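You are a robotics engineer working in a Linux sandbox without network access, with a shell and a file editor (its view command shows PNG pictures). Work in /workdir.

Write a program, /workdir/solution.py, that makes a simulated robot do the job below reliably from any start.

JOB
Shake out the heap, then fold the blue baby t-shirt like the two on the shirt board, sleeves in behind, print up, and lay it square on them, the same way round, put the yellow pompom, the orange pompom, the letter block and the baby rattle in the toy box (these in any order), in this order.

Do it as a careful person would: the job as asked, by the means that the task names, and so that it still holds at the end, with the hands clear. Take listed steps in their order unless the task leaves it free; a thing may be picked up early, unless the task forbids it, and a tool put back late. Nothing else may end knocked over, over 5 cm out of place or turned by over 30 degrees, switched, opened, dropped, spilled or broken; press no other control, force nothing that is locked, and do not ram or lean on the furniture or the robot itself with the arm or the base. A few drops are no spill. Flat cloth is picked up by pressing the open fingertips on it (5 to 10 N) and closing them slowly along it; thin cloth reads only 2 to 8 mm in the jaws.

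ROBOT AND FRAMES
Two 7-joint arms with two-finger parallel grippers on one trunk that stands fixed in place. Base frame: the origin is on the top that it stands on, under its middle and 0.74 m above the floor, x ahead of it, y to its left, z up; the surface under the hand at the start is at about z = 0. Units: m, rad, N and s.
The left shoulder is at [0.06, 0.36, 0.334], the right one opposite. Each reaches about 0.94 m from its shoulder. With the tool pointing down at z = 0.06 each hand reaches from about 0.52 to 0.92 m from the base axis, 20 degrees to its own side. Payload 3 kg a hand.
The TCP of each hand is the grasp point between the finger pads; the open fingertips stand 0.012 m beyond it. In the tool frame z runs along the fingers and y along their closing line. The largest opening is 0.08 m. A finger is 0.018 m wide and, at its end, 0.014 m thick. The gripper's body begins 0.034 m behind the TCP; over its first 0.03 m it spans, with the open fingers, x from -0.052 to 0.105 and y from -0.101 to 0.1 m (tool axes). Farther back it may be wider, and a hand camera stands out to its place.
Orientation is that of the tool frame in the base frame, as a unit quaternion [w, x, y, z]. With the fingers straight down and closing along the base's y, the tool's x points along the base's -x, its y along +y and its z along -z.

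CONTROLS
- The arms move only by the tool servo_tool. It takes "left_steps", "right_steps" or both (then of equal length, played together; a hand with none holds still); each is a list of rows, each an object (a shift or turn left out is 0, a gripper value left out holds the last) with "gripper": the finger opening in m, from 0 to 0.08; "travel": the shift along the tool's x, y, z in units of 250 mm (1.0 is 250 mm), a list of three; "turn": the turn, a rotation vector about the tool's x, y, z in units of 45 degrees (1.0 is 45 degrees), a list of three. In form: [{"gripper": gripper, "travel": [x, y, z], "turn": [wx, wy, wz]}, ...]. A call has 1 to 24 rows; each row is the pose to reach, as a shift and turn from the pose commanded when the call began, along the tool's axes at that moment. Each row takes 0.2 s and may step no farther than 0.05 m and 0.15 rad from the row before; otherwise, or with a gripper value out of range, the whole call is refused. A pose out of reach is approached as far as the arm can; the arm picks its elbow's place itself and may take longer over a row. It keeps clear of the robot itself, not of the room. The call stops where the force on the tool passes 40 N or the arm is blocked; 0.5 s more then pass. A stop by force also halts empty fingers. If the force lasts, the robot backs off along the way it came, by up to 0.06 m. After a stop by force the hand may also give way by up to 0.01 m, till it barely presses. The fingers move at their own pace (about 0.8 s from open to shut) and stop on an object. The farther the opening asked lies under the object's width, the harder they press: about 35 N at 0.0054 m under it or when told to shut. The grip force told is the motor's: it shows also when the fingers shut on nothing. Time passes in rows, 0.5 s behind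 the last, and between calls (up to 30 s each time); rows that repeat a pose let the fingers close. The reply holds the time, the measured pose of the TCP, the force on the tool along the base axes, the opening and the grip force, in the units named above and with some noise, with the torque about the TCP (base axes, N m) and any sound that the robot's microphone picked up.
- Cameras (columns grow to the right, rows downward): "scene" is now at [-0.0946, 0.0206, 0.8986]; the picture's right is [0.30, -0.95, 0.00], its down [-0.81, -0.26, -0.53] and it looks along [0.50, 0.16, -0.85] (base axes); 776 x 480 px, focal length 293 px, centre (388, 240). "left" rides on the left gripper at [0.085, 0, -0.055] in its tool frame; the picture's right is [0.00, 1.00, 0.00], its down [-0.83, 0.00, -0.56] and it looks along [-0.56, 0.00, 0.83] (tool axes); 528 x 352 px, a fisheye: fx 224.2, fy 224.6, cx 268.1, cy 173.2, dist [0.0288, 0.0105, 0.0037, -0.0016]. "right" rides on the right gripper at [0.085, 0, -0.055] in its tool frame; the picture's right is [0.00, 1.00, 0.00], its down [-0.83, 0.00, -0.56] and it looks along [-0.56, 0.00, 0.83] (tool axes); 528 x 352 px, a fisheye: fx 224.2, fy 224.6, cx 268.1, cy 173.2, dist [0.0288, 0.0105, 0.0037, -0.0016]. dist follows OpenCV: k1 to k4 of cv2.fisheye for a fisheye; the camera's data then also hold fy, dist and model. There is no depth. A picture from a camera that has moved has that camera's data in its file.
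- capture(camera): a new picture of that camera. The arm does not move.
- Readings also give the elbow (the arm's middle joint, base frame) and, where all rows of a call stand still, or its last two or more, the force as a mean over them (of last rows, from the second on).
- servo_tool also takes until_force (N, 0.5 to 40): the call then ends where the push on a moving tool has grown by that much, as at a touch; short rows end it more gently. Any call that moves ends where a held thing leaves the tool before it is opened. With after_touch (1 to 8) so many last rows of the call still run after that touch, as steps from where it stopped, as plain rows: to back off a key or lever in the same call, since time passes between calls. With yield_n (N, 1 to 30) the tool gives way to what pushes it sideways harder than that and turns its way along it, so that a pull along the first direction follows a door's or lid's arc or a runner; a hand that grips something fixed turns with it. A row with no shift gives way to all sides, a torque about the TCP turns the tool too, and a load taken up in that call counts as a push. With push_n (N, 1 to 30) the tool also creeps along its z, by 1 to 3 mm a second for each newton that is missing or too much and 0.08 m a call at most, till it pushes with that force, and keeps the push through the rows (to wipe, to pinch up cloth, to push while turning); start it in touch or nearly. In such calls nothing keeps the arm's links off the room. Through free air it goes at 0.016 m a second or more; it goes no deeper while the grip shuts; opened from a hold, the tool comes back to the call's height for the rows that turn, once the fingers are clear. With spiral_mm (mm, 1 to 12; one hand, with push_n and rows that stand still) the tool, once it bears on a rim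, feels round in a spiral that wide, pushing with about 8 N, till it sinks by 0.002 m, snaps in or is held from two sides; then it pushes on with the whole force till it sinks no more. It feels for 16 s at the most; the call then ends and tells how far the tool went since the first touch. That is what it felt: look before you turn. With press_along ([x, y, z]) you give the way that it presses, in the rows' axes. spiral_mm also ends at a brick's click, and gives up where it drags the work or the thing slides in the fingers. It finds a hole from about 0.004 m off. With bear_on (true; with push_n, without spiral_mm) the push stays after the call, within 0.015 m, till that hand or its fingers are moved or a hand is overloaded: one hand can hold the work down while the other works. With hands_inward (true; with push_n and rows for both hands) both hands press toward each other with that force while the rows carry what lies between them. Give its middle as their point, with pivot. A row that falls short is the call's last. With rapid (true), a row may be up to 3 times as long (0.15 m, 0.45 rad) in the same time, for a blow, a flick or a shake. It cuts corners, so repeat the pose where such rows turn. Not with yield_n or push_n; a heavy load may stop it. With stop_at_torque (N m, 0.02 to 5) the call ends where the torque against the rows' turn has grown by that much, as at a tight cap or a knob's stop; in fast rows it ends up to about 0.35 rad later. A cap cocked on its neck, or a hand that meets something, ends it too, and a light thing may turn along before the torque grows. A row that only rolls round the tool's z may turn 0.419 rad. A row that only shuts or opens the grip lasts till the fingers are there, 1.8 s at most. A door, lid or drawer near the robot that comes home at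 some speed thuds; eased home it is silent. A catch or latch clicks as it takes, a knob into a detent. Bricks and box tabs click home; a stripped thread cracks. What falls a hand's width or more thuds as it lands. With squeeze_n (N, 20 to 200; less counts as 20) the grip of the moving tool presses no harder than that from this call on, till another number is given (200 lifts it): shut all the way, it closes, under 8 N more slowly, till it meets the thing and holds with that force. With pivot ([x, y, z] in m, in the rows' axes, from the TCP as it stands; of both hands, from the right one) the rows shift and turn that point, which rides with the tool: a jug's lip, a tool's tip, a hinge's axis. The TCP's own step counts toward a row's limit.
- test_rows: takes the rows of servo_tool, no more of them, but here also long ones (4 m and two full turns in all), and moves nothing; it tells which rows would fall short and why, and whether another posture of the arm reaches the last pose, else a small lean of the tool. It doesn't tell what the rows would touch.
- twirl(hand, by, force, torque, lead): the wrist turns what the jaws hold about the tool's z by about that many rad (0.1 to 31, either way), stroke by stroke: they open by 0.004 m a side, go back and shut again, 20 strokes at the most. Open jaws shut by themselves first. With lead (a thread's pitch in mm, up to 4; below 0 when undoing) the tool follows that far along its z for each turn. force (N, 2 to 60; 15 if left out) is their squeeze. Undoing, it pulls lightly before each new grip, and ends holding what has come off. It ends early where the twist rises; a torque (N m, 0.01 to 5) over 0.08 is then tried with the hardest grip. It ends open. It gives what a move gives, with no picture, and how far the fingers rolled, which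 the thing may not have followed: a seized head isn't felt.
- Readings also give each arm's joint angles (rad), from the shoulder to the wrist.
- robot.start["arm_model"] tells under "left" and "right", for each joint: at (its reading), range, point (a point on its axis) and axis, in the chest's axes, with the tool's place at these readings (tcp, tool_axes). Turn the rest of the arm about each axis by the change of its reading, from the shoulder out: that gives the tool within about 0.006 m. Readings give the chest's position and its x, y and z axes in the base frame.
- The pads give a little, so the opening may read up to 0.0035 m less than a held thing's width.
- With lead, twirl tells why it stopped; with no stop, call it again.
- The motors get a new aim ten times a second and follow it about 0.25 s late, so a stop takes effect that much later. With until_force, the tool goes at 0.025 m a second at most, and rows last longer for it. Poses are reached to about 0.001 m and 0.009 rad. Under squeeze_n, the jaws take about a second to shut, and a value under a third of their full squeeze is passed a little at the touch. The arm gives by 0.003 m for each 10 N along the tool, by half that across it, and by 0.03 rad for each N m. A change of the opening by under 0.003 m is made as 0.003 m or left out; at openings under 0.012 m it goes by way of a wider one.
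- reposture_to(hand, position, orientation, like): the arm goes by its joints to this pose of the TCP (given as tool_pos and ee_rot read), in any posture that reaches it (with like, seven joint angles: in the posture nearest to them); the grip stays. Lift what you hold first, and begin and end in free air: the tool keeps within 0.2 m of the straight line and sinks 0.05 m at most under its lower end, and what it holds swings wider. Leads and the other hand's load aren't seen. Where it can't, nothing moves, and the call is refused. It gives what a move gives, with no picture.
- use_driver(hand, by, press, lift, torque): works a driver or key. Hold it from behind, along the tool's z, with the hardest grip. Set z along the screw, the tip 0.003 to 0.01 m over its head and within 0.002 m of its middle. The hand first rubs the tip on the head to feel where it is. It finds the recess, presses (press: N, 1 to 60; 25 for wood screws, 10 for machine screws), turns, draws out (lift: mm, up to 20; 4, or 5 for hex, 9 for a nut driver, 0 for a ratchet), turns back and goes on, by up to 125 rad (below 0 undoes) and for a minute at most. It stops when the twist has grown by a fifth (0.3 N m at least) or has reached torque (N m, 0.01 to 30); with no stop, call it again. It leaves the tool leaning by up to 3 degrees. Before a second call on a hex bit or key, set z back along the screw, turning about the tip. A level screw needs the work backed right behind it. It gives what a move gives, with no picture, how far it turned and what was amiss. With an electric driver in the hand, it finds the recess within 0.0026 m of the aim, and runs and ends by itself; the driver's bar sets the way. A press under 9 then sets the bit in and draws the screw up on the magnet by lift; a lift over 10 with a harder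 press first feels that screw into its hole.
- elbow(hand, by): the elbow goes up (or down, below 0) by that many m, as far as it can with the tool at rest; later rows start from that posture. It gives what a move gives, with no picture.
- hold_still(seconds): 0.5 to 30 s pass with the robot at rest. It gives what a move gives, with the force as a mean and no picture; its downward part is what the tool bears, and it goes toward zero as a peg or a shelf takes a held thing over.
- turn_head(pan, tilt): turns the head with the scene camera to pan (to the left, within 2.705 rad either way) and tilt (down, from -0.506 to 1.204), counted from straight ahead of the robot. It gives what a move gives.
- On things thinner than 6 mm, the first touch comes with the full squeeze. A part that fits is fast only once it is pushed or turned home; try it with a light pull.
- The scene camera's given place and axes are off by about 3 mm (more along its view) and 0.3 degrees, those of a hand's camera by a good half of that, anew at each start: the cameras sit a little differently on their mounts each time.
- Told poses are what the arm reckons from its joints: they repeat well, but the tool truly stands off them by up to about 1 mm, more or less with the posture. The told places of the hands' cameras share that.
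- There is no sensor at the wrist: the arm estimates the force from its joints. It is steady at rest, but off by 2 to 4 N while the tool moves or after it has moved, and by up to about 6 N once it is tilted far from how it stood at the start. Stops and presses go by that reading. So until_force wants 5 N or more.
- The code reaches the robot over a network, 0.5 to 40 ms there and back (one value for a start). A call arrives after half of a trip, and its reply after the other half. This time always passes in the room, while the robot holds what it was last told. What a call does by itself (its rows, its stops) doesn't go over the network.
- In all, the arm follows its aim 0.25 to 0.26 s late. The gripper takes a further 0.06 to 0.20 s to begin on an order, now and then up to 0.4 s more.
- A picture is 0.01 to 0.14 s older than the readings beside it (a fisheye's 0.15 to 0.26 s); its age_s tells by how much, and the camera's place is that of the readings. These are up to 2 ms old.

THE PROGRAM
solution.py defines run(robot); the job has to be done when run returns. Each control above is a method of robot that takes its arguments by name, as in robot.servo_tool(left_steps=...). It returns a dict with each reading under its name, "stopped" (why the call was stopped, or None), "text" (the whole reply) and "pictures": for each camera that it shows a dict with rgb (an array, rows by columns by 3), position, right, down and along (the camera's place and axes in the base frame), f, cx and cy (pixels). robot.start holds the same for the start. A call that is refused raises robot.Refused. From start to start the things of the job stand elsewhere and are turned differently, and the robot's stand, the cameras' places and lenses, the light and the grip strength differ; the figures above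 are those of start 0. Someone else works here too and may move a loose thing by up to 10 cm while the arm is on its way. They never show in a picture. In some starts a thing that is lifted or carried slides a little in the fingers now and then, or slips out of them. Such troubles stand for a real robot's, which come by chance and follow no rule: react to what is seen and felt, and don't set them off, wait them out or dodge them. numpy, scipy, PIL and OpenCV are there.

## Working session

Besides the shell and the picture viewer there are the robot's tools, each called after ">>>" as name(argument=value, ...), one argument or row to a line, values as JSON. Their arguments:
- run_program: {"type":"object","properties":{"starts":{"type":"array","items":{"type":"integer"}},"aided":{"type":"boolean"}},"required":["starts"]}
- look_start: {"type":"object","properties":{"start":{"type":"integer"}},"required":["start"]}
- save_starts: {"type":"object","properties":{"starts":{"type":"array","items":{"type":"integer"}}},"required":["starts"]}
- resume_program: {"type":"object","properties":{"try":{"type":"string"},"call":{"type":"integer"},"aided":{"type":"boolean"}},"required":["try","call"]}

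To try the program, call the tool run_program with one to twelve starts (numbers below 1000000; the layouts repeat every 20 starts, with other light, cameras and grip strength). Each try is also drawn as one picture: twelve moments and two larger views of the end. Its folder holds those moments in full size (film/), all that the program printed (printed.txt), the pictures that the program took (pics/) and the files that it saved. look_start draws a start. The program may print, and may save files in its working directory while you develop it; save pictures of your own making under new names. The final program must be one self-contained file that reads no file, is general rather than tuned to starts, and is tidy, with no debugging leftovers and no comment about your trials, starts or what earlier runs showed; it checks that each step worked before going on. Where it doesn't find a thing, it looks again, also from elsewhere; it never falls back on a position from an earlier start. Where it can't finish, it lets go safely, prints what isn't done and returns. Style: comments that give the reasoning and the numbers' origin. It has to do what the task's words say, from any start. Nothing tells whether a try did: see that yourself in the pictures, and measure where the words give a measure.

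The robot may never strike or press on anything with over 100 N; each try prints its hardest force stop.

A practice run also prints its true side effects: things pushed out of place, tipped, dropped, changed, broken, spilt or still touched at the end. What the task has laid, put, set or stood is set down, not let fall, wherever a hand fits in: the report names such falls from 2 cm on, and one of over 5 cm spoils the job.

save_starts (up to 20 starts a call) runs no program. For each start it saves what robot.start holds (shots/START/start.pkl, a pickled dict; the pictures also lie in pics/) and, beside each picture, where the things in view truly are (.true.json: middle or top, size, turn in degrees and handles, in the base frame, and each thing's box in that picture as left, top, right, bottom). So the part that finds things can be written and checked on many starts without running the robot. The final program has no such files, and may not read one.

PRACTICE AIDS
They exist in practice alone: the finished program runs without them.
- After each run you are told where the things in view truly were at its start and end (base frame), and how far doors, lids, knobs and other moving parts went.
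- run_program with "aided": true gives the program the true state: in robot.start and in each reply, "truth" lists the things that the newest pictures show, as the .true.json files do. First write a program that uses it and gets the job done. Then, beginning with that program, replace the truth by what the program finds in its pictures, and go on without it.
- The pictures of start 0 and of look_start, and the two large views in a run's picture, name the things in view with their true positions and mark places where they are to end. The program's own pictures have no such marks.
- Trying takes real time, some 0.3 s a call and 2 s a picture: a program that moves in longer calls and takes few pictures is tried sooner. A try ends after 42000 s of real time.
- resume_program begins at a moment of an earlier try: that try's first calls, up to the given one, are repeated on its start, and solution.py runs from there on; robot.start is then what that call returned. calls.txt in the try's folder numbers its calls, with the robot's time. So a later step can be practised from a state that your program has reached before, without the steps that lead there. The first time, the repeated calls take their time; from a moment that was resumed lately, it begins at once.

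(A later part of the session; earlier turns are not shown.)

```bash
cd /workdir; cat src/55*.py
```

```text
# ---------------------------------------------------------------- the shirt's shape

# The shirt's own axes: the first runs from the hem to the collar, the second across. The outline
# was measured on the shirt lying flat: hem, side, armpit, sleeve, shoulder, neck.
HALF_SHIRT = np.array([(0, 0), (0, 0.128), (0.192, 0.130), (0.181, 0.180), (0.249, 0.215), (0.304, 0.117),
                       (0.341, 0.048), (0.331, 0.028), (0.328, 0)])
SHIRT = Outline(np.vstack([HALF_SHIRT, HALF_SHIRT[-2:0:-1] * (1, -1)]))
SHIRT_LENGTH, PRINT_AT = 0.341, np.array([0.22, 0])
# Folded, it has the fold at one end and the collar at the other.
BUNDLE = Outline([(-0.089, -0.078), (0.073, -0.085), (0.089, -0.048), (0.078, 0), (0.089, 0.048), (0.073, 0.085), (-0.089, 0.078)])

BITE = 0.022            # a pinch takes in this much cloth from the edge

# The strip is about as wide as the pile; folds close up 0.01 inside these creases. It tapers a
# little, so that the lower half hides under the upper.
SIDE_CREASE = np.array([(0, 0.083), (0.32, 0.092)])
SIDE_GRIPS = np.array([(0.232, 0.206 - BITE), (0.022, 0.128 - BITE)])     # the sleeve and the hem's corner
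# The cross fold leaves the upper half as long as the pile, after its bend has taken up some 0.01.
# Its grips lie far out on the shoulders, where they hold the folded-in sleeves too.
CROSS_CREASE = np.array([(0.158, 0), (0.158, 1)])
CROSS_GRIPS = np.array([(0.305, 0.066), (0.305, -0.066)])


class Hold:
    """Two points by which the shirt hangs open, because it lies to one side of their line."""

    def __init__(self, *grips):
        self.grips = np.array(grips)
        line = Place(self.grips.mean(0), bearing(self.grips[1] - self.grips[0]) + np.pi / 2)
        if line.own((SHIRT_LENGTH / 2, 0))[0] > 0:
            line.heading += np.pi
        ahead, aside = line.own(SHIRT.points).T
        self.out, self.drop = line.heading, -ahead.min()
        near = (ahead > -0.06) & (np.abs(aside) < length(self.grips[1] - self.grips[0]) / 2 + 0.035)
        self.edge, self.half = Outline(SHIRT.polygon, near), aside[near] > 0

    def find(self, places, blob):
        """A place of the shirt at which its own edge shows round both points, or None."""
        # Pleats may have drawn this edge a few cm toward the rest of the shirt. With three quarters
        # of the shirt open, an edge that is off the outline is only wavy.
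        for place in places + [self.edge.settle(place, blob, within=0.04) for place in places[:1]]:
            shown = self.edge.shown(place, blob)
            least = 0 if blob.area > 0.075 and place is places[0] else 0.5 if self is HEM else 0.4
            if (min(shown[self.half].mean(), shown[~self.half].mean()) >= least
                    and beyond(blob.polygon, place.world(self.grips)).max() < 0.012):
                return place
        return None


# Hung from the shoulders, the shirt lands with open sleeves; hung from the hem, with a smooth body. The holds
# by a side serve to bring those two free.
HEM, SHOULDERS = Hold((BITE, 0.112), (BITE, -0.112)), Hold((0.288, 0.105), (0.288, -0.105))
HOLDS = [HEM, SHOULDERS, Hold(*SIDE_GRIPS), Hold(*SIDE_GRIPS * (1, -1))]
# The two corners that lie farthest apart; the half with the shoulders hangs lower.
DIAGONAL = Hold((0.02, -0.11), (0.235, 0.19))


def print_is_up(place, blob):
    # A flap may cover most of the duck; its head alone is some 80 cells.
    return (length(place.own(GRID[blob.view.duck() & blob.hull().mask]) - PRINT_AT) < 0.045).sum() > 25


def lies_flat(place, blob):
    """Nothing sticks out and the body lies open.

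    The sleeves go inside, so they may be curled, as long as one that is tucked under stays outside the crease.
    """
    missing, rim = beyond(blob.polygon, place.world(SHIRT.points)), place.own(blob.rim)
    along, across = np.abs(SHIRT.points).T
    body, collar, sleeves = (along < 0.16) | (across < 0.11), along > 0.31, rim[rim[:, 0] > 0.16, 1]
    return (SHIRT.shown(place, blob)[body].mean() > 0.7 and beyond(SHIRT.polygon, rim).max() < 0.025
            and missing[body].max() < 0.024 and missing[collar].max() < 0.02 and min(sleeves.max(), -sleeves.min()) > 0.148)


def span(place, blob, first=-1.0, last=1.0):
    """The least and greatest own coordinates of a blob, within a stretch along its first axis."""
    own = place.own(blob.points)
    own = own[(own[:, 0] > first) & (own[:, 0] < last)]
    if not len(own):
        raise Setback('the shirt is not where it was left')
    return np.percentile(own, [0.3, 99.7], axis=0)


def folds(place):
    """The grips and creases of all folds of a shirt that lies flat at a place."""
    return [(place.world(CROSS_GRIPS), place.world(CROSS_CREASE)),
            *((place.world([grip * (1, side)]), place.world(SIDE_CREASE * (1, side))) for side in (1, -1) for grip in SIDE_GRIPS)]


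def mirrored(points, crease):
    line = Place(crease[0], bearing(crease[1] - crease[0]))
    return line.world(line.own(points) * (1, -1))


# ---------------------------------------------------------------- planning for two hands

PINCH_OPENING = 0.04    # so the outer finger lands beside the cloth and sweeps the edge up
PINCH_HEIGHT = FINGERTIP + 0.003
LAY_HEIGHT = FINGERTIP + 0.008      # laid cloth is let go just over its two layers
DRAG = 0.025            # laid cloth is drawn on by this much, which pulls it straight
WIPE = 0.03             # the opened jaws go on by this much, which lays the held edge down
# Leaning the hands makes room between the arms. In a pinch both fingertips have to stay level.
PINCH_LEANS = np.array([0, 0.12, -0.12, 0.24, -0.24, 0.32, -0.32])
FREE_LEANS = np.vstack([(0, 0), *(lean * unit(np.arange(8) * np.pi / 4) for lean in (0.2, 0.4))])
MOST_CROSSING = 1.8     # beyond this the arms would have to cross
ROUND_COST = 0.05 ** 2  # what it is worth to be spared taking the shirt up once more


def crossing(points):
    """How far the line from the right hand to the left is turned from that of the shoulders."""
    return wrap(bearing(points[0] - points[1]) - np.pi / 2)


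def left_first(points):
    return points if points[0, 1] > points[1, 1] else points[::-1]


def points_of(poses):
    return np.array([poses[hand].at for hand in HANDS])


def astride(pose, out, opening=PINCH_OPENING):
    """The open hand's pose for a pinch: its inner finger stands where the shut jaws will."""
    return pose.but(at=pose.at + unit(out) * opening / 2, grip=opening)


class Planner:
    """Chooses poses and places by their cost: 0 with room to spare, else the squares of the lacking gaps.

    Pairs of points list the left hand's first. With `shifts`, a cost is given for each shift of the whole.
    """

    def __init__(self, desk):
        self.desk = desk

    def crowding(self, hand, pose, shifts):
        """The cost of one pose. The limits of the arms are set on the safe side, those of the room are not."""
        at = pose.at + shifts
        gap = np.minimum(hand_room(self.desk.room, pose, shifts), self.desk.room(at, pose.z - FINGERTIP) - 0.01)
        return (9 * lack(gap, 0.014) + strain(hand, at + WRIST * pose.lean, pose.z) + 0.0005 * pose.lean @ pose.lean
                + 0.01 * lack(WRIST_RANGE - 0.1, np.abs(wrap(pose.facing - wrist_middle(hand, at)))))

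    def leaning(self, stages, leans, shifts):
        """The cost of both hands' poses in some stages, at their best leans, and the best few pairs of leans."""
        cost = 0
        for poses in stages:
            own = [np.stack([self.crowding(hand, poses[hand].but(lean=lean), shifts) for lean in leans], -1) for hand in HANDS]
            left, right = (poses[hand].at + shifts[..., None, :] + WRIST * leans for hand in HANDS)
            cost = (cost + own[0][..., :, None] + own[1][..., None, :] + jostling(left[..., :, None, :], right[..., None, :, :])
                    + 0.002 * lack(0.6, abs(crossing(points_of(poses)))))
        ranks = cost.reshape(-1, len(leans) ** 2).min(0).argsort()[:8]
        return cost.min((-1, -2)), [dict(zip(HANDS, leans[list(divmod(rank, len(leans)))])) for rank in ranks]

    def pinch(self, points, out, shifts=np.zeros(2), ground=0.0, then=()):
        """The cost of a pinch at an edge that faces `out`, and its best few pairs of poses.

        The cameras are turned outward. `then` lists the points and heights to which the hands go on.
        """
        facing = out + np.pi / 2 * np.sign(wrap(bearing(points[0] - points[1]) - out))
        poses = {hand: Pose(at, ground + PINCH_HEIGHT, facing + turn) for hand, at, turn in zip(HANDS, points, (np.pi, 0))}
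        stages = [each(poses, lambda pose: astride(pose, out))]
        stages += [{hand: poses[hand].but(at=at, z=z) for hand, at in zip(HANDS, later)} for later, z in then]
        cost, ranks = self.leaning(stages, np.outer(PINCH_LEANS, unit(facing)), shifts)
        return cost, [{hand: poses[hand].but(lean=leans[hand]) for hand in HANDS} for leans in ranks]

    def carried(self, poses, points, z, shifts=np.zeros(2)):
        """The cost and the poses of two hands that have gone to other points, turning with their line."""
        turn = crossing(points) - crossing(points_of(poses))
        poses = {hand: Pose(at, z, poses[hand].facing + turn) for hand, at in zip(HANDS, points)}
        cost, ranks = self.leaning([poses], FREE_LEANS, shifts)
        return cost, {hand: poses[hand].but(lean=ranks[0][hand]) for hand in HANDS}

    def takings(self, place, hold, shifts=np.zeros(2)):
        """The ways to take a hold, as cost, pairs of poses and which hand has which point of the shirt."""
        return [(*self.pinch(place.world(grips), place.heading + hold.out, shifts), grips)
                for grips in (hold.grips, hold.grips[::-1]) if abs(crossing(place.world(grips))) < MOST_CROSSING]

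    def taking(self, place, hold, shifts):
        return np.min([taking[0] for taking in self.takings(place, hold, shifts)], 0)

    def fold(self, grips, crease, shifts=np.zeros(2)):
        """The cost, the best few poses and the outward bearing for carrying points over a crease.

        One point is taken by the right hand, which reaches both sides of the shirt.
        """
        out = bearing(grips[0] - mirrored(grips[0], crease))
        if len(grips) == 1:
            poses = [Pose(grips[0], PINCH_HEIGHT, facing, lean=lean * unit(facing))
                     for facing in (out - np.pi / 2, out + np.pi / 2) for lean in PINCH_LEANS]
            costs = np.array([self.crowding('right', astride(pose, out), shifts) for pose in poses])
            return costs.min(0), [{'right': poses[k]} for k in costs.reshape(len(poses), -1).min(1).argsort()[:8]], out
        ways = [self.pinch(points, out, shifts, then=[(mirrored(points, crease), 2 * PINCH_HEIGHT)])
                for points in (grips, grips[::-1]) if abs(crossing(points)) < MOST_CROSSING]
        return np.min([way[0] for way in ways], 0), min(ways, key=lambda way: way[0].min())[1], out

    def overlap(self, points, shifts, wanted):
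        return lack(self.desk.room(points + shifts[..., None, :], 0.002).min(-1), wanted)

    def landings(self, hold, grips, poses, up=None):
        """Where to lay a held shirt, best first, as cost, place, the hands' last points and their way.

        If it will lie print down, which `up` (how it lay) tells, it has to be easy to fold there; else to take again.
        """
        middles, found = lattice(np.arange(0.34, 0.56, 0.02), self.desk.lane + np.arange(-0.18, 0.05, 0.01)), []
        following = HEM if hold is SHOULDERS else SHOULDERS
        for flip, heading in itertools.product((False, True), np.radians(np.arange(0, 360, 10))):
            place, face = Place(-SHIRT_LENGTH / 2 * unit(heading), heading), -1 if flip else 1
            ends, way = place.world(grips * (1, face)), unit(heading + face * hold.out)
            if abs(crossing(ends)) > MOST_CROSSING:
                continue
            lies = [place]
            if hold is DIAGONAL:
                # It isn't known which hand has the sleeve, so the mirror image is as likely.
                lies.append(Place(mirrored(place.at, ends.mean(0) + np.outer((0, 1), way)), 2 * bearing(way) - heading))
            cost = 0
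            for lie in lies:
                cloth = lie.world(SHIRT.points[::3])
                cloth = cloth[(cloth - ends[0]) @ way < 0.03]
                cost += (self.overlap(cloth, middles, 0.015) + self.overlap(cloth, middles - DRAG * way, 0.005)
                         + 0.001 * self.overlap(cloth, middles, 0.1)) / len(lies)
                if flip == up:
                    cost += sum(self.fold(*fold, middles)[0] for fold in folds(lie)) + 0.2 * self.taking(lie, following, middles)
                else:
                    cost += (ROUND_COST + self.taking(lie, following, middles)) / len(lies)
            cost += self.carried(poses, ends - (hold.drop + 2 * DRAG) * way, hold.drop + 0.1, middles)[0]
            cost += self.carried(poses, ends, LAY_HEIGHT, middles)[0]
            best = middles[cost.argmin()]
            found.append((cost.min(), Place(place.at + best, heading), ends + best, way))
        return sorted(found, key=lambda landing: landing[0])

    def spread(self, poses, middle, line, apart, z):
        return self.carried(poses, middle + np.outer((0.5, -0.5), apart * unit(line + np.pi / 2)), z)[1]

    def laying(self, poses, ends, way, drop):
        """The hands' paths from a hold to hanging behind the landing, and from there down onto it."""
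        start, height = points_of(poses), drop + 0.11
        first, last, apart = crossing(start), crossing(ends), length(start[0] - start[1])
        # The edge that stands in the jaws comes to lie 0.012 farther on than they are.
        here, there = start.mean(0), ends.mean(0) - 0.012 * way
        behind = there - (drop + 2 * DRAG) * way
        # The hands keep their distance while their line turns, so the cloth stays spread.
        lifting = [(here + t * (behind - here), first + t * (last - first), height)
                   for t in np.linspace(0, 1, 2 + int(abs(last - first) / 0.4))]
        # Going down as fast as ahead lays the cloth without drawing it; the last stretch draws it straight.
        laying = [(behind, last, drop + 0.035), (there - DRAG * way, last, LAY_HEIGHT + 0.02), (there, last, LAY_HEIGHT)]
        stages = [each(poses, lambda pose: pose.but(z=max(pose.z, 0.08)))]
        stages += [self.spread(poses, middle, line, apart, z) for middle, line, z in lifting + laying]
        return [{hand: [stage[hand] for stage in part] for hand in HANDS} for part in (stages[:-3], stages[-3:])]
```

```bash
cd /workdir; cat src/60*.py
```

```text
# ---------------------------------------------------------------- handling the shirt

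ROUNDS, FOLDINGS = 12, 4    # the shirt is taken up this often at most to get it flat, and folded this often


def edge_near(on_cloth, at, out, bite, slide):
    """A point near `at` that lies `bite` inside an edge facing `out`; it may slide along that edge."""
    runs, found = np.arange(-0.09, 0.05, 0.002), []
    for aside in np.arange(-slide, slide + 0.001, 0.005):
        ray = Place(at, out).world(np.column_stack([runs, np.full(len(runs), aside)]))
        # The middle half of a finger has to be on the cloth.
        inside = np.all([on_cloth(ray + side * unit(out + np.pi / 2)) for side in (-0.004, 0.004)], 0)
        last = len(runs) - 1 - inside[::-1].argmax()
        if 8 <= last < len(runs) - 1 and inside[last - 8:last].all():
            # The edge of a corner that is tucked under falls back faster than this allows for.
            found.append((runs[last] - 0.7 * abs(aside), ray[last] - bite * unit(out)))
    if not found:
        raise Setback('the edge of the shirt is no longer where it was seen')
    return max(found, key=lambda option: option[0])[1]


def descent(pose, out):
    """The open hand's way down to a pinch."""
    return [astride(pose, out).raised(pose.z + 0.125), astride(pose, out)]


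def arcs(poses, crease, layers):
    """The paths of pinched cloth over a crease to its mirror image, flat enough to leave it slack."""
    goals = {}
    for hand, pose in poses.items():
        end = mirrored(pose.at, crease)
        middle, rise = (pose.at + end) / 2, np.clip(0.4 * length(end - pose.at), 0.04, 0.09)
        # Each layer of the shirt lies about 0.005 thick.
        low = FINGERTIP + 0.005 * (layers + 1)
        goals[hand] = [pose.but(at=middle + (pose.at - middle) * np.cos(t), z=pose.z + (low - pose.z) * t / np.pi + rise * np.sin(t))
                       for t in np.linspace(0, np.pi, 7)[1:]]
    return goals


class Shirt:
    """Everything that is done to the blue shirt."""

    def __init__(self, rig, desk):
        self.rig, self.desk, self.plan = rig, desk, Planner(desk)
        self.holding, self.shaken, self.stretches = set(), False, 0

    # ---- looking

    def seen_by(self, cameras, z=0.004):
        blob = TopView([self.rig.picture(camera) for camera in cameras], z).shirt()
        if blob is None:
            raise Setback('the shirt is not in view')
        return blob

    def look(self):
        """The shirt from the head, with the arms out of the way; failing that, from a hand."""
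        self.rig.park()
        try:
            return self.seen_by(['scene'])
        except Setback:
            self.rig.move({'left': Pose((0.3, 0.2), 0.45, -0.5), 'right': Pose((0.3, -0.3), 0.45, 0)}, rest=1)
            return self.seen_by(HANDS)

    def look_closely(self, middle, z):
        """The whole shirt from the right hand's camera, which is better aligned than the head's."""
        for higher in (0, 0.04):
            self.rig.aim_for({'right': overhead('right', middle, self.desk.ground(middle) + z + higher)}, rest=1)
            blob = self.seen_by(['right'], self.desk.ground(middle) + 0.008)
            if blob.whole and length(blob.centre - middle) < 0.06:
                return blob
            middle = blob.centre
        raise Setback('the shirt is not where it was left')

    # ---- handling cloth

    def can(self, goals):
        """Whether the hands have room all along their paths, and the arms can follow."""
        poses = itertools.chain(*self.rig.paths(goals, 0.03, 0.3).values())
        return all(hand_room(self.desk.room, pose) > -0.003 for pose in poses) and self.rig.reaches(goals)

    def pinch(self, blob, poses, out, ground=0.0, bite=BITE, slide=0.03):
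        """Pinch the edge of the cloth at one or two poses, which were planned on `blob`.

        A last look from just above puts them right; the correction is given back as a function of points.
        """
        opening = max(PINCH_OPENING, bite + 0.018)
        self.rig.move(each(poses, lambda pose: astride(pose, out, opening).raised(ground + 0.14)), rest=1)
        near = self.seen_by(poses, ground + 0.004)
        known = Outline(blob.polygon - blob.centre)
        shift = known.settle(Place(blob.centre, 0), near)
        if np.mean(np.abs(beyond(known.polygon, shift.own(near.rim))) < 0.008) < 0.6:
            shift = Place(blob.centre, 0)

        def corrected(points):
            return shift.world(points - blob.centre)

        def on_cloth(points):
            return np.where(near.view.sees(points), beyond(near.polygon, points), beyond(known.polygon, shift.own(points))) < 0

        out += shift.heading
        poses = each(poses, lambda pose: pose.but(at=edge_near(on_cloth, corrected(pose.at), out, bite, slide),
                                                  facing=pose.facing + shift.heading))
        if any(hand_room(self.desk.room, astride(pose, out, opening)) < -0.005 for pose in poses.values()):
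            raise Setback('there is no room for the hand at the edge of the shirt')
        self.rig.move(each(poses, lambda pose: astride(pose, out, opening).raised(ground + 0.045)))
        self.rig.feel_down(each(poses, lambda pose: astride(pose, out, opening).raised(ground + 0.006)))
        # Pressed, even the folded shirt is only 0.007 thick; a hand that stops much higher has met something else.
        if any(self.rig.pose(hand).z > ground + FINGERTIP + 0.018 for hand in poses):
            raise Setback('a hand did not get down to the cloth')
        # The hand follows the closing jaws so that the inner finger stands still and drags nothing.
        paths = {}
        for hand in poses:
            start = self.rig.pose(hand)
            paths[hand] = [start.but(at=start.at - unit(out) * t * opening / 2, grip=(1 - t) * opening)
                           for t in (0, 0, 0.2, 0.4, 0.6, 0.8, 1)]
        self.holding |= set(poses)
        self.rig.play(paths, push_n=7)
        # Easing off the desk keeps the last squeeze from wedging the fingers against it.
        self.rig.play({hand: [self.rig.pose(hand).but(z=self.rig.pose(hand).z + 0.002, grip=0)] for hand in poses})
        self.check_hold()
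        return {hand: pose.but(z=self.rig.pose(hand).z, grip=0) for hand, pose in poses.items()}, corrected

    def check_hold(self):
        # Empty jaws read 0; the thinnest hold reads 0.0015.
        if any(self.rig.opening(hand) < 0.0007 for hand in self.holding):
            raise Setback('the cloth is not in the jaws')

    def carry(self, goals, **options):
        self.rig.move(goals, **options)
        self.check_hold()

    def release(self, hands, way=np.zeros(2), room=None):
        """Let go, and wipe the edge that stood in the jaws down along `way`, as far as there is room."""
        self.rig.grip({hand: self.rig.opening(hand) + 0.014 for hand in hands})
        self.holding -= set(hands)
        room, goals = room or self.desk.room, {}
        for hand in hands:
            pose, runs = self.rig.pose(hand), np.linspace(0, WIPE, 7)[:, None] * way
            # The leading finger ends 0.025 ahead of the TCP.
            free = (hand_room(room, pose, runs) > 0.002) & (room(pose.at + runs + 0.025 * way, pose.z - FINGERTIP) > 0.004)
            pose = pose.but(at=pose.at + runs[max(np.cumprod(free).sum() - 1, 0)])
            goals[hand] = [pose, pose, pose.but(z=pose.z + 0.04), pose.but(z=pose.z + 0.09, grip=PINCH_OPENING)]
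        self.rig.aim_for(goals, step=0.03)

    def shake(self, times):
        """Jerk the hands down and up by 0.08, as fast as rows go."""
        paths = {}
        for hand in self.holding:
            pose = self.rig.pose(hand)
            paths[hand] = [pose.but(z=pose.z - 0.08), pose] * times + [pose]
        self.rig.play(paths, rapid=True)
        self.check_hold()

    def put_down(self):
        """After a setback: free the hands, laying what still hangs in them down along the lane."""
        held = [hand for hand in self.holding if self.rig.opening(hand) > 0.0007 and self.rig.pose(hand).z > 0.1][:1]
        free = [hand for hand in HANDS if hand not in held]
        self.holding = set()
        self.rig.grip(dict.fromkeys(free, PINCH_OPENING))
        self.rig.park(free)
        for hand in held:
            pose, facing = self.rig.pose(hand), -0.6 if hand == 'left' else 0.6
            self.rig.aim_for({hand: [pose.but(z=0.45, lean=(0, 0)), Pose((0.53, self.desk.lane), 0.45, facing),
                                     Pose((0.3, self.desk.lane), 0.06, facing)]})
            self.release([hand])

    # ---- shaking out

    def pinch_tip(self, hand, blob, merit, bite=BITE):
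        """Pinch the shirt at the best point of its rim that the hand has room for."""
        tried = []
        for point in blob.rim[np.argsort(-merit(blob.rim))]:
            if any(length(point - other) < 0.025 for other in tried):
                continue
            tried.append(point)
            out = bearing(point - blob.points[length(blob.points - point) < 0.045].mean(0))
            at = point - bite * unit(out)
            ground = self.desk.ground(at)
            pose = Pose(at, ground + PINCH_HEIGHT, facing_for(hand, at, out, like=-0.5 if hand == 'left' else 0.4))
            start = astride(pose, out)
            if (hand_room(self.desk.room, start) > 0.004 and self.desk.room(start.at, ground + 0.005) > -0.004
                    and self.can({hand: [*descent(pose, out), pose]})):
                return self.pinch(blob, {hand: pose}, out, ground, bite, slide=0.015)[0][hand]
        raise Setback('no edge of the shirt can be reached')

    def loosen(self, blob):
        """Lift the heap by its rim, shake it and draw it toward the robot: a corner trails farthest."""
        lane = self.desk.lane
        hand, facing = ('left', -0.6) if length(blob.centre - SHOULDER['left']) < 0.72 else ('right', 0.4)
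        self.rig.move({hand: Pose(blob.centre - 0.02 * unit(facing), 0.28, facing, PINCH_OPENING)}, rest=1)
        blob = self.seen_by([hand], self.desk.ground(blob.centre) + 0.012)
        # A deep grip would lift the heap as a clump, so the point that stands out most is taken.
        pose = self.pinch_tip(hand, blob, lambda rim: length(rim - blob.centre), bite=0.03)
        # From corner to corner the shirt is 0.43 long.
        high = Pose((0.45, lane + 0.02), 0.53, facing)
        self.carry({hand: [pose.but(z=pose.z + 0.135), high]})
        self.shake(3)
        self.shaken = True
        near = 0.21 if hand == 'left' else 0.28
        self.carry({hand: [high.but(at=(0.53, lane), z=0.45), high.but(at=(0.53, lane), z=0.36), high.but(at=(near, lane), z=0.04)]})
        self.release([hand])

    def stretch_out(self, blob, toward):
        """Hang the shirt from the corner that lies farthest `toward`, then from that and the lowest one.

        Laid down from there it is smooth, with at most a fold along the line between the two.
        """
        lane, far = self.desk.lane, min(self.desk.wall - 0.11, 0.65)
        pose = self.pinch_tip('right', blob, lambda rim: rim @ unit(toward))
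        high, low = Pose((0.27, lane), 0.55, 0.3), Pose((far, lane), 0.05, 0)
        self.carry({'right': [pose.but(z=0.15), high]})
        self.shake(3)
        self.carry({'right': [high.but(at=(0.22, lane), z=0.44), low]})
        poses = {'left': self.pinch_tip('left', self.seen_by(['scene'], 0.008), lambda rim: -rim[:, 0]), 'right': low}
        # The left hand swings away from the right arm; then both draw apart till the cloth is taut.
        apart, middle, line = length(poses['left'].at - low.at), np.array([0.45, lane + 0.1]), 0.9
        hanging = self.plan.spread(poses, middle, line, apart - 0.02, 0.36)
        self.carry({hand: [poses[hand].but(z=0.1, at=poses[hand].at - (0.01 * (hand == 'right'), 0)), hanging[hand]] for hand in HANDS})
        poses = self.tauten(hanging, min(apart + 0.05, 0.4))
        # If this has been needed before, the best landing didn't serve, so a later one is begun with.
        self.stretches += 1
        for cost, target, ends, way in self.plan.landings(DIAGONAL, DIAGONAL.grips, poses)[3 * (self.stretches - 1):]:
            lifting, laying = self.plan.laying(poses, ends, way, DIAGONAL.drop)
            if self.can({hand: lifting[hand] + laying[hand] for hand in HANDS}):
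                note('stretch to', target.world((0.17, 0)), np.degrees(target.heading).round(), 'way', np.degrees(bearing(way)).round(), 'cost', np.sqrt(cost).round(3))
                return self.lay(poses, ends, way, DIAGONAL.drop)
        raise Setback('there is no room to lay the shirt down')

    def tauten(self, poses, most):
        """Draw the hands apart till the cloth pulls, or to the most that can lie between them."""
        line = poses['left'].at - poses['right'].at
        if most - length(line) < 0.006:
            return poses
        step, signs = unit(bearing(line)), {'left': 0.5, 'right': -0.5}
        goals = {hand: poses[hand].but(at=poses[hand].at + signs[hand] * (most - length(line)) * step) for hand in HANDS}
        slack = 0.008 if self.rig.play(self.rig.paths(goals, 0.008, 0.1), until_force=5) else 0
        self.check_hold()
        return {hand: poses[hand].but(at=self.rig.pose(hand).at - signs[hand] * slack * step) for hand in HANDS}

    # ---- laying out flat, print down

    def lay(self, poses, ends, way, drop, width=0):
        """Lift the shirt, draw out pleats till the hands are `width` apart, shake it and lay it down."""
        lifting = self.plan.laying(poses, ends, way, drop)[0]
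        self.carry(lifting)
        poses = self.tauten({hand: lifting[hand][-1] for hand in HANDS}, width)
        self.shake(2)
        self.carry(self.plan.laying(poses, ends, way, drop)[1], step=0.035)
        self.release(HANDS, way)

    def options(self, place, blob, hold):
        """The ways to take a hold and lay the shirt anew, as cost, poses and landing."""
        up, out = print_is_up(place, blob) if hold in (HEM, SHOULDERS) else None, place.heading + hold.out
        for cost, ranked, grips in self.plan.takings(place, hold):
            for poses in itertools.islice((poses for poses in ranked if self.can(each(poses, lambda pose: descent(pose, out)))), 1):
                for more, *landing in self.plan.landings(hold, grips, poses, up)[:12]:
                    yield cost + more, poses, out, *landing

    def choose(self, places, blob, handicaps):
        """The best hold that shows and that the arms can take and lay down, with its poses and landing; or None."""
        options = [(cost + handicap, hold, *rest) for hold, handicap in handicaps.items()
                   if (place := hold.find(places, blob)) for cost, *rest in self.options(place, blob, hold)]
        for cost, hold, poses, out, target, ends, way in sorted(options, key=lambda option: option[0]):
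            lifting, laying = self.plan.laying(poses, ends, way, hold.drop)
            if self.can({hand: descent(poses[hand], out) + lifting[hand] + laying[hand] for hand in HANDS}):
                note('lay_out', HOLDS.index(hold), 'to', target.world((0.17, 0)), np.degrees(target.heading).round(), 'cost', np.sqrt(cost).round(3), 'best', np.sqrt(min(o[0] for o in options)).round(3), 'crossing', np.degrees([crossing(points_of(poses)), crossing(ends)]).round())
                return hold, poses, out, ends, way
        return None

    def open_out(self):
        """Shake the shirt out and bring it to lie flat and print down where it can be folded; gives place and look."""
        taken, failed = [], []
        for _ in range(ROUNDS):
            try:
                blob = self.look()
                places = SHIRT.find(blob)
                place, flat = places[0], lies_flat(places[0], blob)
                # A fold across the shirt lets either end match the outline, so close rivals count too.
                places = [rival for rival in places if SHIRT.score(rival, blob) > 0.55 * SHIRT.score(place, blob)]
                note('open_out: area', round(blob.area, 4), 'shown', SHIRT.shown(place, blob).mean().round(2), 'flat', flat, 'up', print_is_up(place, blob), 'holds', [HOLDS.index(h) for h in HOLDS if h.find(places, blob)], 'at', place.world((0.17, 0)), np.degrees(place.heading).round())
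                if self.shaken and blob.area > 0.08 and not print_is_up(place, blob):
                    close = self.look_closely(blob.centre, 0.42)
                    settled = SHIRT.settle(place, close)
                    flat = lies_flat(settled, close)
                    note('close: flat', flat, 'area', round(close.area, 4), settled.world((0.17, 0)), np.degrees(settled.heading).round(1), 'costs', [np.sqrt(self.plan.fold(*f)[0]).round(3).item() for f in folds(settled)])
                    self.rig.park()
                    if flat and all(self.way_to_fold(*fold) for fold in folds(settled)):
                        return settled, close
                # Even folded twice the shirt covers more than this.
                heaped, choice = not self.shaken or blob.area < 0.035, None
                if not heaped and len(taken) < 5:
                    # A hold that has just left the shirt rumpled yields to the other; a failed one isn't tried again.
                    handicaps = {hold: ROUND_COST * (0.3 * (hold is HEM) + 1.5 * ([hold] == taken[-1:] and not flat))
                                 for hold in HOLDS if hold not in failed}
                    choice = self.choose(places, blob, handicaps)
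                if choice:
                    hold, poses, out, ends, way = choice
                    failed.append(hold)
                    self.lay(self.pinch(blob, poses, out)[0], ends, way, hold.drop, length(ends[0] - ends[1]))
                    taken.append(hold)
                else:
                    taken = []
                    if heaped:
                        self.loosen(blob)
                        blob = self.look()
                    self.stretch_out(blob, 0 if heaped else np.pi / 2)
                failed = []
            except Setback as setback:
                report(setback)
                self.put_down()
        raise GiveUp('the shirt could not be laid out flat')

    # ---- folding

    def way_to_fold(self, grips, crease):
        """The best poses from which the arms can carry points over a crease, or None."""
        _, ranked, out = self.plan.fold(grips, crease)
        for poses in ranked:
            over = arcs(poses, crease, 3)
            if self.can({hand: descent(pose, out) + over[hand] for hand, pose in poses.items()}):
                return poses, out
        return None

    def turn_over(self, blob, grips, crease, layers, bite):
        """Carry points of the shirt's edge over a crease; gives whether the hands kept hold of them."""
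        way = self.way_to_fold(grips, crease)
        if way is None:
            self.rig.park()
            way = self.way_to_fold(grips, crease)
        if way is None:
            raise Setback('the arms cannot make the next fold where the shirt lies')
        note('fold leans', [round(float(p.lean @ unit(p.facing)), 2) for p in way[0].values()])
        try:
            poses, corrected = self.pinch(blob, *way, bite=bite, slide=0.01)
            self.carry(arcs(poses, corrected(crease), layers), step=0.03)
        except Setback as setback:
            report(setback)
            self.put_down()
            return False
        self.release(list(poses), -unit(way[1]))
        return True

    def follow(self, place):
        """A new look at the partly folded shirt, and its place as its remaining edges tell it."""
        blob = self.look_closely(place.world((SHIRT_LENGTH / 2, 0)), 0.42)
        return SHIRT.settle(place, blob, within=0.012), blob

    def fold_side(self, place, blob, side, layers):
        """Turn a side in, first its sleeve, then its corner of the hem, then whatever still stands out."""
        stretches = [(0.17, 0.32), (0.012, 0.03)]
        if (side + 2 * LANE) % 4 == 1: stretches.reverse()  # dev
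        for first, last in [*stretches, *3 * [(0.012, 0.32)], (0, 0)]:
            rim = place.own(blob.rim) * (1, side)
            over = rim[:, 1] - np.interp(rim[:, 0], *SIDE_CREASE.T)
            note('side', side, 'edges', np.array([rim[(rim[:, 0] > a) & (rim[:, 0] < a + 0.04), 1].max(initial=0) for a in np.arange(0, 0.3, 0.04)]), place.world((0.17, 0)), np.degrees(place.heading).round(1))
            if over.max() < 0.011:
                return place, blob
            over[(rim[:, 0] < first) | (rim[:, 0] > last)] = 0
            if over.max() >= 0.011:
                bite = min(BITE, 0.55 * over.max())
                grip = (rim[over.argmax()] - (0, bite)) * (1, side)
                self.turn_over(blob, place.world([grip]), place.world(SIDE_CREASE * (1, side)), layers, bite)
                place, blob = self.follow(place)
        raise Setback('a side of the shirt did not fold in straight')

    def fold(self):
        """Fold both sides in behind, then the collar down over the hem, which turns the print up; gives the middle."""
        place, blob = self.open_out()
        for layers, side in enumerate((1, -1), 2):
            place, blob = self.fold_side(place, blob, side, layers)
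        for _ in range(3):
            hem, collar = span(place, blob)[:, 0]
            if collar - hem < SHIRT_LENGTH - 0.04:
                break
            low, high = span(place, blob, collar - 0.08, collar - 0.04)[:, 1]
            note('strip', np.array([hem, collar, low, high]))
            grips = [(collar - SHIRT_LENGTH + CROSS_GRIPS[0, 0], side) for side in (high - 0.014, low + 0.014)]
            crease = CROSS_CREASE + ((hem + collar - SHIRT_LENGTH) / 2, 0)
            self.rig.park()
            if self.turn_over(blob, place.world(grips), place.world(crease), 4, 0.028):
                return place.world((hem + 0.075, 0))
            place, blob = self.follow(place)
        raise Setback('the shirt did not fold across')
```

```bash
cd /workdir; cat src/65*.py src/80*.py dev/log.py dev/w.py
```

```text
# ---------------------------------------------------------------- onto the pile

# The fold stands up in the jaws, so it comes to lie this much farther from the hands than it was at the pinch.
OVERSHOOT = 0.018
# Nearer to the robot the right arm is folded up, and farther off or to the right the left one is stretched out.
DOCK = np.array([0.44, -0.35])
HARD = 0.03 ** 2        # the cost at which half of all poses fail


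class Bundle:
    """The folded shirt as a hand's camera sees it from above."""

    def __init__(self, blob):
        self.blob, duck = blob, GRID[blob.view.duck() & blob.mask]
        if len(duck) < 100:
            raise Setback('the print of the folded shirt does not show')
        # The print lies toward the fold, away from the collar.
        sides = blob.block()[0].heading + np.arange(4) * np.pi / 2
        place = BUNDLE.settle(Place(blob.centre, sides[(unit(sides) @ (blob.centre - duck.mean(0))).argmax()]), blob)
        low, high = span(place, blob)
        self.place, self.sides = Place(place.world((low + high) / 2), place.heading), high - low
        self.fill, self.duck = blob.area / self.sides.prod(), self.place.own(duck.mean(0))
        # It keeps its shape when it hangs from both ends of its fold. At the pile the left hand has the first.
        low, high = span(self.place, blob, last=0.045 - self.sides[0] / 2)[:, 1]
        self.grips = np.array([(BITE - self.sides[0] / 2, side) for side in (high - 0.016, low + 0.016)])
        self.drop = self.sides[0] - BITE
        note('bundle', self.place.at, np.degrees(self.place.heading).round(1), 'sides', self.sides, 'fill', round(self.fill, 2), 'duck', self.duck, len(duck), 'grips', self.grips[:, 1])

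    def neat(self, slack):
        """Of the pile's size, filling its rectangle but for neck and shoulders, and with the print in the middle."""
        return np.abs(self.sides - PILE_SIZE).max() < slack and self.fill > 0.85 and abs(self.duck[1]) < 0.02

    def lies_on(self, pile):
        """Whether it lies square on the pile; the job allows edges 0.025 inside the pile's or 0.015 over them."""
        over = span(pile, self.blob) * [[-1], [1]] - PILE_SIZE / 2
        note('over', over.ravel(), 'turn', np.degrees(wrap(self.place.heading - pile.heading)).round(1))
        return -0.022 < over.min() and over.max() < 0.014 and abs(wrap(self.place.heading - pile.heading)) < 0.17


def hop(held, heading, landing, turn, drop):
    """The hands' paths from a pinch at the fold of a bundle with that heading to the poses that let it go.

    They rise and sink on arcs round its collar end, because dragged cloth would take the pile's top shirt along.
    """
    def shifted(poses, way, back, rise):
        return each(poses, lambda pose: pose.but(at=pose.at + back * unit(way), z=pose.z + rise, grip=0))

    top, radius = max(held['left'].z, landing['left'].z) + drop + 0.04, drop - 0.02
    lifting = [shifted(held, heading, 0.8 * drop * (1 - np.cos(a)), (top - held['left'].z) * np.sin(a))
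               for a in np.radians((15, 40, 65, 90))]
    laying = [shifted(landing, heading + turn, drop - 0.005, top - landing['left'].z)]
    laying += [shifted(landing, heading + turn, radius * (1 - np.sin(a)) + 0.015 * (0.5 - a / np.pi), radius * np.cos(a))
               for a in np.radians((0, 25, 45, 65, 90))]
    # In between they keep their distance while their line turns.
    first, last = Place(points_of(lifting[-1]).mean(0), 0), Place(points_of(laying[0]).mean(0), turn)
    for t in np.linspace(0, 1, 2 + int(abs(turn) / 0.35))[1:-1]:
        now = Place(first.at + t * (last.at - first.at), t * turn)
        lifting.append({hand: Pose(now.world(first.own(pose.at)), top, pose.facing + now.heading, 0,
                                   turned((1 - t) * pose.lean + t * turned(landing[hand].lean, -turn), now.heading))
                        for hand, pose in lifting[3].items()})
    return {hand: [stage[hand] for stage in lifting + laying] for hand in HANDS}


class Stacker:
    """Brings the folded shirt onto the pile, which is fetched to where both hands reach it."""

    def __init__(self, shirt, board):
        self.shirt, self.board, self.rig, self.desk = shirt, board, shirt.rig, shirt.desk

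    def taking(self, place, grips, ground=0.0, shifts=np.zeros(2)):
        """The cost and the best few pairs of poses for hanging the bundle up from a place."""
        if abs(crossing(place.world(grips))) > MOST_CROSSING + 0.2:
            return np.ones(shifts.shape[:-1]), []
        hanging = place.world(grips + (0.13, 0)), ground + 0.2
        return self.shirt.plan.pinch(place.world(grips), place.heading + np.pi, shifts, ground, then=[hanging])

    def laying(self, place, grips, ground=0.0, shifts=np.zeros(2)):
        """The same for laying it there; the fingertips stop 0.012 higher, over its four layers."""
        return self.taking(place, grips + (OVERSHOOT, 0), ground + 0.012, shifts)

    def dock(self, bundle):
        """The cost and the place of the board at which the bundle is best carried over, with 0.02 to spare."""
        middles = lattice(np.arange(0.39, 0.48, 0.02), np.arange(-0.5, -0.3, 0.01))
        cost, ranked = self.taking(bundle.place, bundle.grips)
        cost = cost + 0.02 * length(middles - DOCK) ** 2
        found = [(1, None)]
        for heading in np.radians(np.arange(-20, 41, 10)) if ranked else ():
            board = Place((0, 0), heading)
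            room = functools.partial(room_among, [(board, BOARD_SIZE, BOARD_TOP), (board, PILE_SIZE, PILE_TOP)])
            costs = (cost + self.laying(board, bundle.grips, PILE_TOP, middles - (0, 0.01))[0] + 0.0002 * heading ** 2
                     + 4 * lack(room(bundle.blob.rim[::4] - middles[:, None], 0).min(1), 0.04)
                     + sum(lack(hand_room(room, pose, -middles), 0.025) for pose in ranked[0].values()))
            found.append((costs.min(), Place(middles[costs.argmin()], heading)))
        return min(found, key=lambda option: option[0])

    def stopovers(self, bundle):
        """Places on the desk from which the bundle is easier to carry over, best first, with the grips to get there.

        The hands' line can't make a half turn, so a bundle that points at the robot is laid down sideways, and the
        hands change ends. The farther left it then lies, the nearer the board can come.
        """
        middles, found = lattice(np.arange(0.34, 0.53, 0.02), self.desk.lane + np.arange(-0.1, 0.11, 0.01)), []
        for grips, heading in itertools.product((bundle.grips, bundle.grips[::-1]), np.radians(np.arange(-40, 91, 10))):
            cost, ranked = self.taking(bundle.place, grips)
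            if ranked:
                place = Place((0, 0), heading)
                costs = (cost + self.laying(place, grips, 0.0, middles)[0] + self.taking(place, bundle.grips, 0.0, middles)[0]
                         + self.shirt.plan.overlap(place.world(BUNDLE.points[::5]), middles, 0.03)
                         + 0.05 * lack(middles[:, 1], -0.08) + 0.02 * (middles[:, 0] - DOCK[0]) ** 2)
                found.append((costs.min(), grips, Place(middles[costs.argmin()], heading)))
        note('stopover costs', [(np.sqrt(c).round(3).item(), p.at.round(2).tolist(), round(np.degrees(p.heading))) for c, g, p in sorted(found, key=lambda option: option[0])[:4]])
        return [option[1:] for option in sorted(found, key=lambda option: option[0])[:12]]

    def carry_over(self, bundle, goals):
        """Hang the bundle up and lay it at the first of the goals that the arms can do; gives its middle there."""
        self.rig.park()
        start, ground = bundle.place, self.desk.ground(bundle.place.at)
        for grips, goal in goals:
            turn = crossing(goal.world(grips)) - crossing(start.world(grips))
            takes, lays = self.taking(start, grips, ground)[1], self.laying(goal, grips, self.desk.ground(goal.at))[1]
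            for take, landing in itertools.product(takes[:3], lays[:3]):
                paths = hop(take, start.heading, landing, turn, bundle.drop)
                if self.shirt.can({hand: descent(take[hand], start.heading + np.pi) + paths[hand] for hand in HANDS}):
                    note('hop to', goal.at, np.degrees(goal.heading).round(), 'crossing', np.degrees([crossing(start.world(grips)), crossing(goal.world(grips))]).round(), 'leans', [round(float(length(p.lean)), 2) for p in (*take.values(), *landing.values())], 'costs', np.sqrt([self.taking(start, grips, ground)[0], self.laying(goal, grips, self.desk.ground(goal.at))[0]]))
                    held = self.shirt.pinch(bundle.blob, take, start.heading + np.pi, ground, slide=0.01)[0]
                    slid = start.own(points_of(held)) - start.own(points_of(take))
                    if length(slid).max() > 0.025:
                        raise Setback('the folded shirt has been moved')
                    for hand, aside in zip(HANDS, slid[:, 1]):
                        landing[hand].at += turned((0, aside), goal.heading)
                    self.shirt.carry(hop(held, start.heading, landing, turn, bundle.drop), step=0.03)
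                    self.shirt.release(HANDS, -unit(goal.heading))
                    self.rig.park()
                    return goal.at
        raise Setback('the arms cannot carry the folded shirt over')

    def look_at(self, middle):
        return Bundle(self.shirt.look_closely(middle, 0.274))

    def stack(self, middle, fussy):
        """Bring the bundle at `middle` to lie square on the pile. If `fussy`, an untidy one is a setback at once."""
        hardest = HARD
        self.rig.park()
        for _ in range(7):
            bundle = self.look_at(middle)
            on_pile = self.desk.ground(bundle.place.at) > 0
            square = on_pile and bundle.lies_on(self.board.find())
            # The job allows 0.025 on the size. Hanging evens the bundle out, so it may be further off before.
            if not bundle.neat(0.024 if on_pile else 0.04) and (fussy or square):
                raise Setback('the shirt is not folded neatly')
            if square:
                return
            try:
                if not on_pile:
                    cost, dock = self.dock(bundle)
                    note('dock cost', np.sqrt(cost).round(3))
                    if cost > hardest:
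                        middle, hardest = self.carry_over(bundle, self.stopovers(bundle)), 8 * HARD
                        continue
                    self.board.slide(dock, 0.022, bundle.blob.block())
                    bundle = self.look_at(bundle.place.at)
                middle = self.carry_over(bundle, [(bundle.grips, self.desk.pile)])
            except Setback as setback:
                report(setback)
                self.shirt.put_down()
                middle, hardest = self.shirt.look().centre, HARD if hardest == 0 else 0
        raise Setback('the folded shirt does not come to lie square on the pile')


# ---------------------------------------------------------------- the job

def make_room(shirt, board):
    """Slide the shirt board aside; a shirt that lies on it is taken off first."""
    blob = shirt.look()
    if gap_to(shirt.desk.pile, BOARD_SIZE, blob.points).min() < 0.005:
        shirt.loosen(blob)
        blob = shirt.look()
    try:
        board.slide(board.aside(), 0.035, blob.block())
    except Setback as setback:
        report(setback)


def fold_and_stack(shirt, board):
    for tries_left in range(FOLDINGS - 1, -1, -1):
        try:
            make_room(shirt, board)
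            return Stacker(shirt, board).stack(shirt.fold(), fussy=tries_left > 0)
        except Setback as setback:
            report(setback)
            shirt.put_down()
    raise GiveUp('the shirt does not lie neatly folded on the pile')


def put_board_back(shirt, board):
    if board.home:
        blob = shirt.look()
        board.slide(board.home, 0.016, *([] if shirt.desk.ground(blob.centre) else [blob.block()]))


def run(robot):
    rig = Rig(robot)
    try:
        desk = survey(rig)
    except (Setback, GiveUp) as trouble:
        print(f'Nothing is done: {trouble}.')
        return
    shirt, board = Shirt(rig, desk), Board(rig, desk)
    for job, step in (('the shirt', lambda: fold_and_stack(shirt, board)),
                      ('putting the shirt board back', lambda: put_board_back(shirt, board)),
                      ('the toys', Toys(rig, desk).put_away)):
        try:
            step()
        except (Setback, GiveUp) as trouble:
            print(f'Not done with {job}: {trouble}.')
    with contextlib.suppress(Setback):
        rig.park()


# ---- development only
import time, json, os
_LOG = open('log.txt', 'a'); _T0 = time.time()
try: LANE = int(os.getcwd().split('start')[-1])
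except ValueError: LANE = 0
np.set_printoptions(precision=3, suppress=True, linewidth=200)
def note(*a): print(*a, file=_LOG, flush=True)
_call = Rig.call
_N = [0]
def _logged(self, tool, **kw):
    r = _call(self, tool, **kw); _N[0] += 1; l = self.state
    if tool == 'capture':
        note(f"   #{_N[0]} pic {kw['camera']}")
        for t in r.get('truth', []) or []:
            if 'blue' in t['name']: note('      truth', json.dumps({k: t[k] for k in t if k not in ('name', 'box')}).replace(' ', ''))
    elif tool == 'test_rows':
        if 'every row' not in r['text']: note(f'   #{_N[0]} test:', r['text'][:230].replace('\n', ' '))
    else:
        hs = [h for h in HANDS if h + '_steps' in kw] or HANDS
        note(f"   #{_N[0]} [{time.time()-_T0:.0f}s t={l['t']:.1f}]", tool if tool != 'servo_tool' else len(kw[hs[0] + '_steps']), *[k for k in kw if 'steps' not in k],
             ' '.join(f"{h[0]}:{np.round(l[h+'_tool_pos'],3).tolist()} Fz{l[h+'_force'][2]:.0f} w{l[h+'_gripper_width']*1000:.1f} e{l[h+'_elbow'][2]:.2f}".replace(', ', ',') for h in hs), (l['stopped'] or '')[:110], 'SHORT' if 'out of reach' in r.get('text','') else '')
        if 'out of reach' in r.get('text', '') or 'blocked' in (l['stopped'] or ''):
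            note('      WHY', r['text'][:r['text'].find('t: ')][:330].replace('\n', ' '), '|', *[np.round(l[h + '_joint angles'], 2).tolist() for h in hs], *[np.round(l[h + '_elbow'], 2).tolist() for h in hs])
    return r
Rig.call = _logged
def report(s): note('SETBACK', str(s)[:300])
import traceback
_run = run
def run(robot):
    global ROUNDS, FOLDINGS, print
    ROUNDS, FOLDINGS = 8, 1
    _p = print
    def print(*a, **k):
        _p(*a, **k)
        if not k: note('PRINT', *a)
    try: _run(robot); note('END')
    except Exception as e: note('FAILED', traceback.format_exc()[-900:])
```

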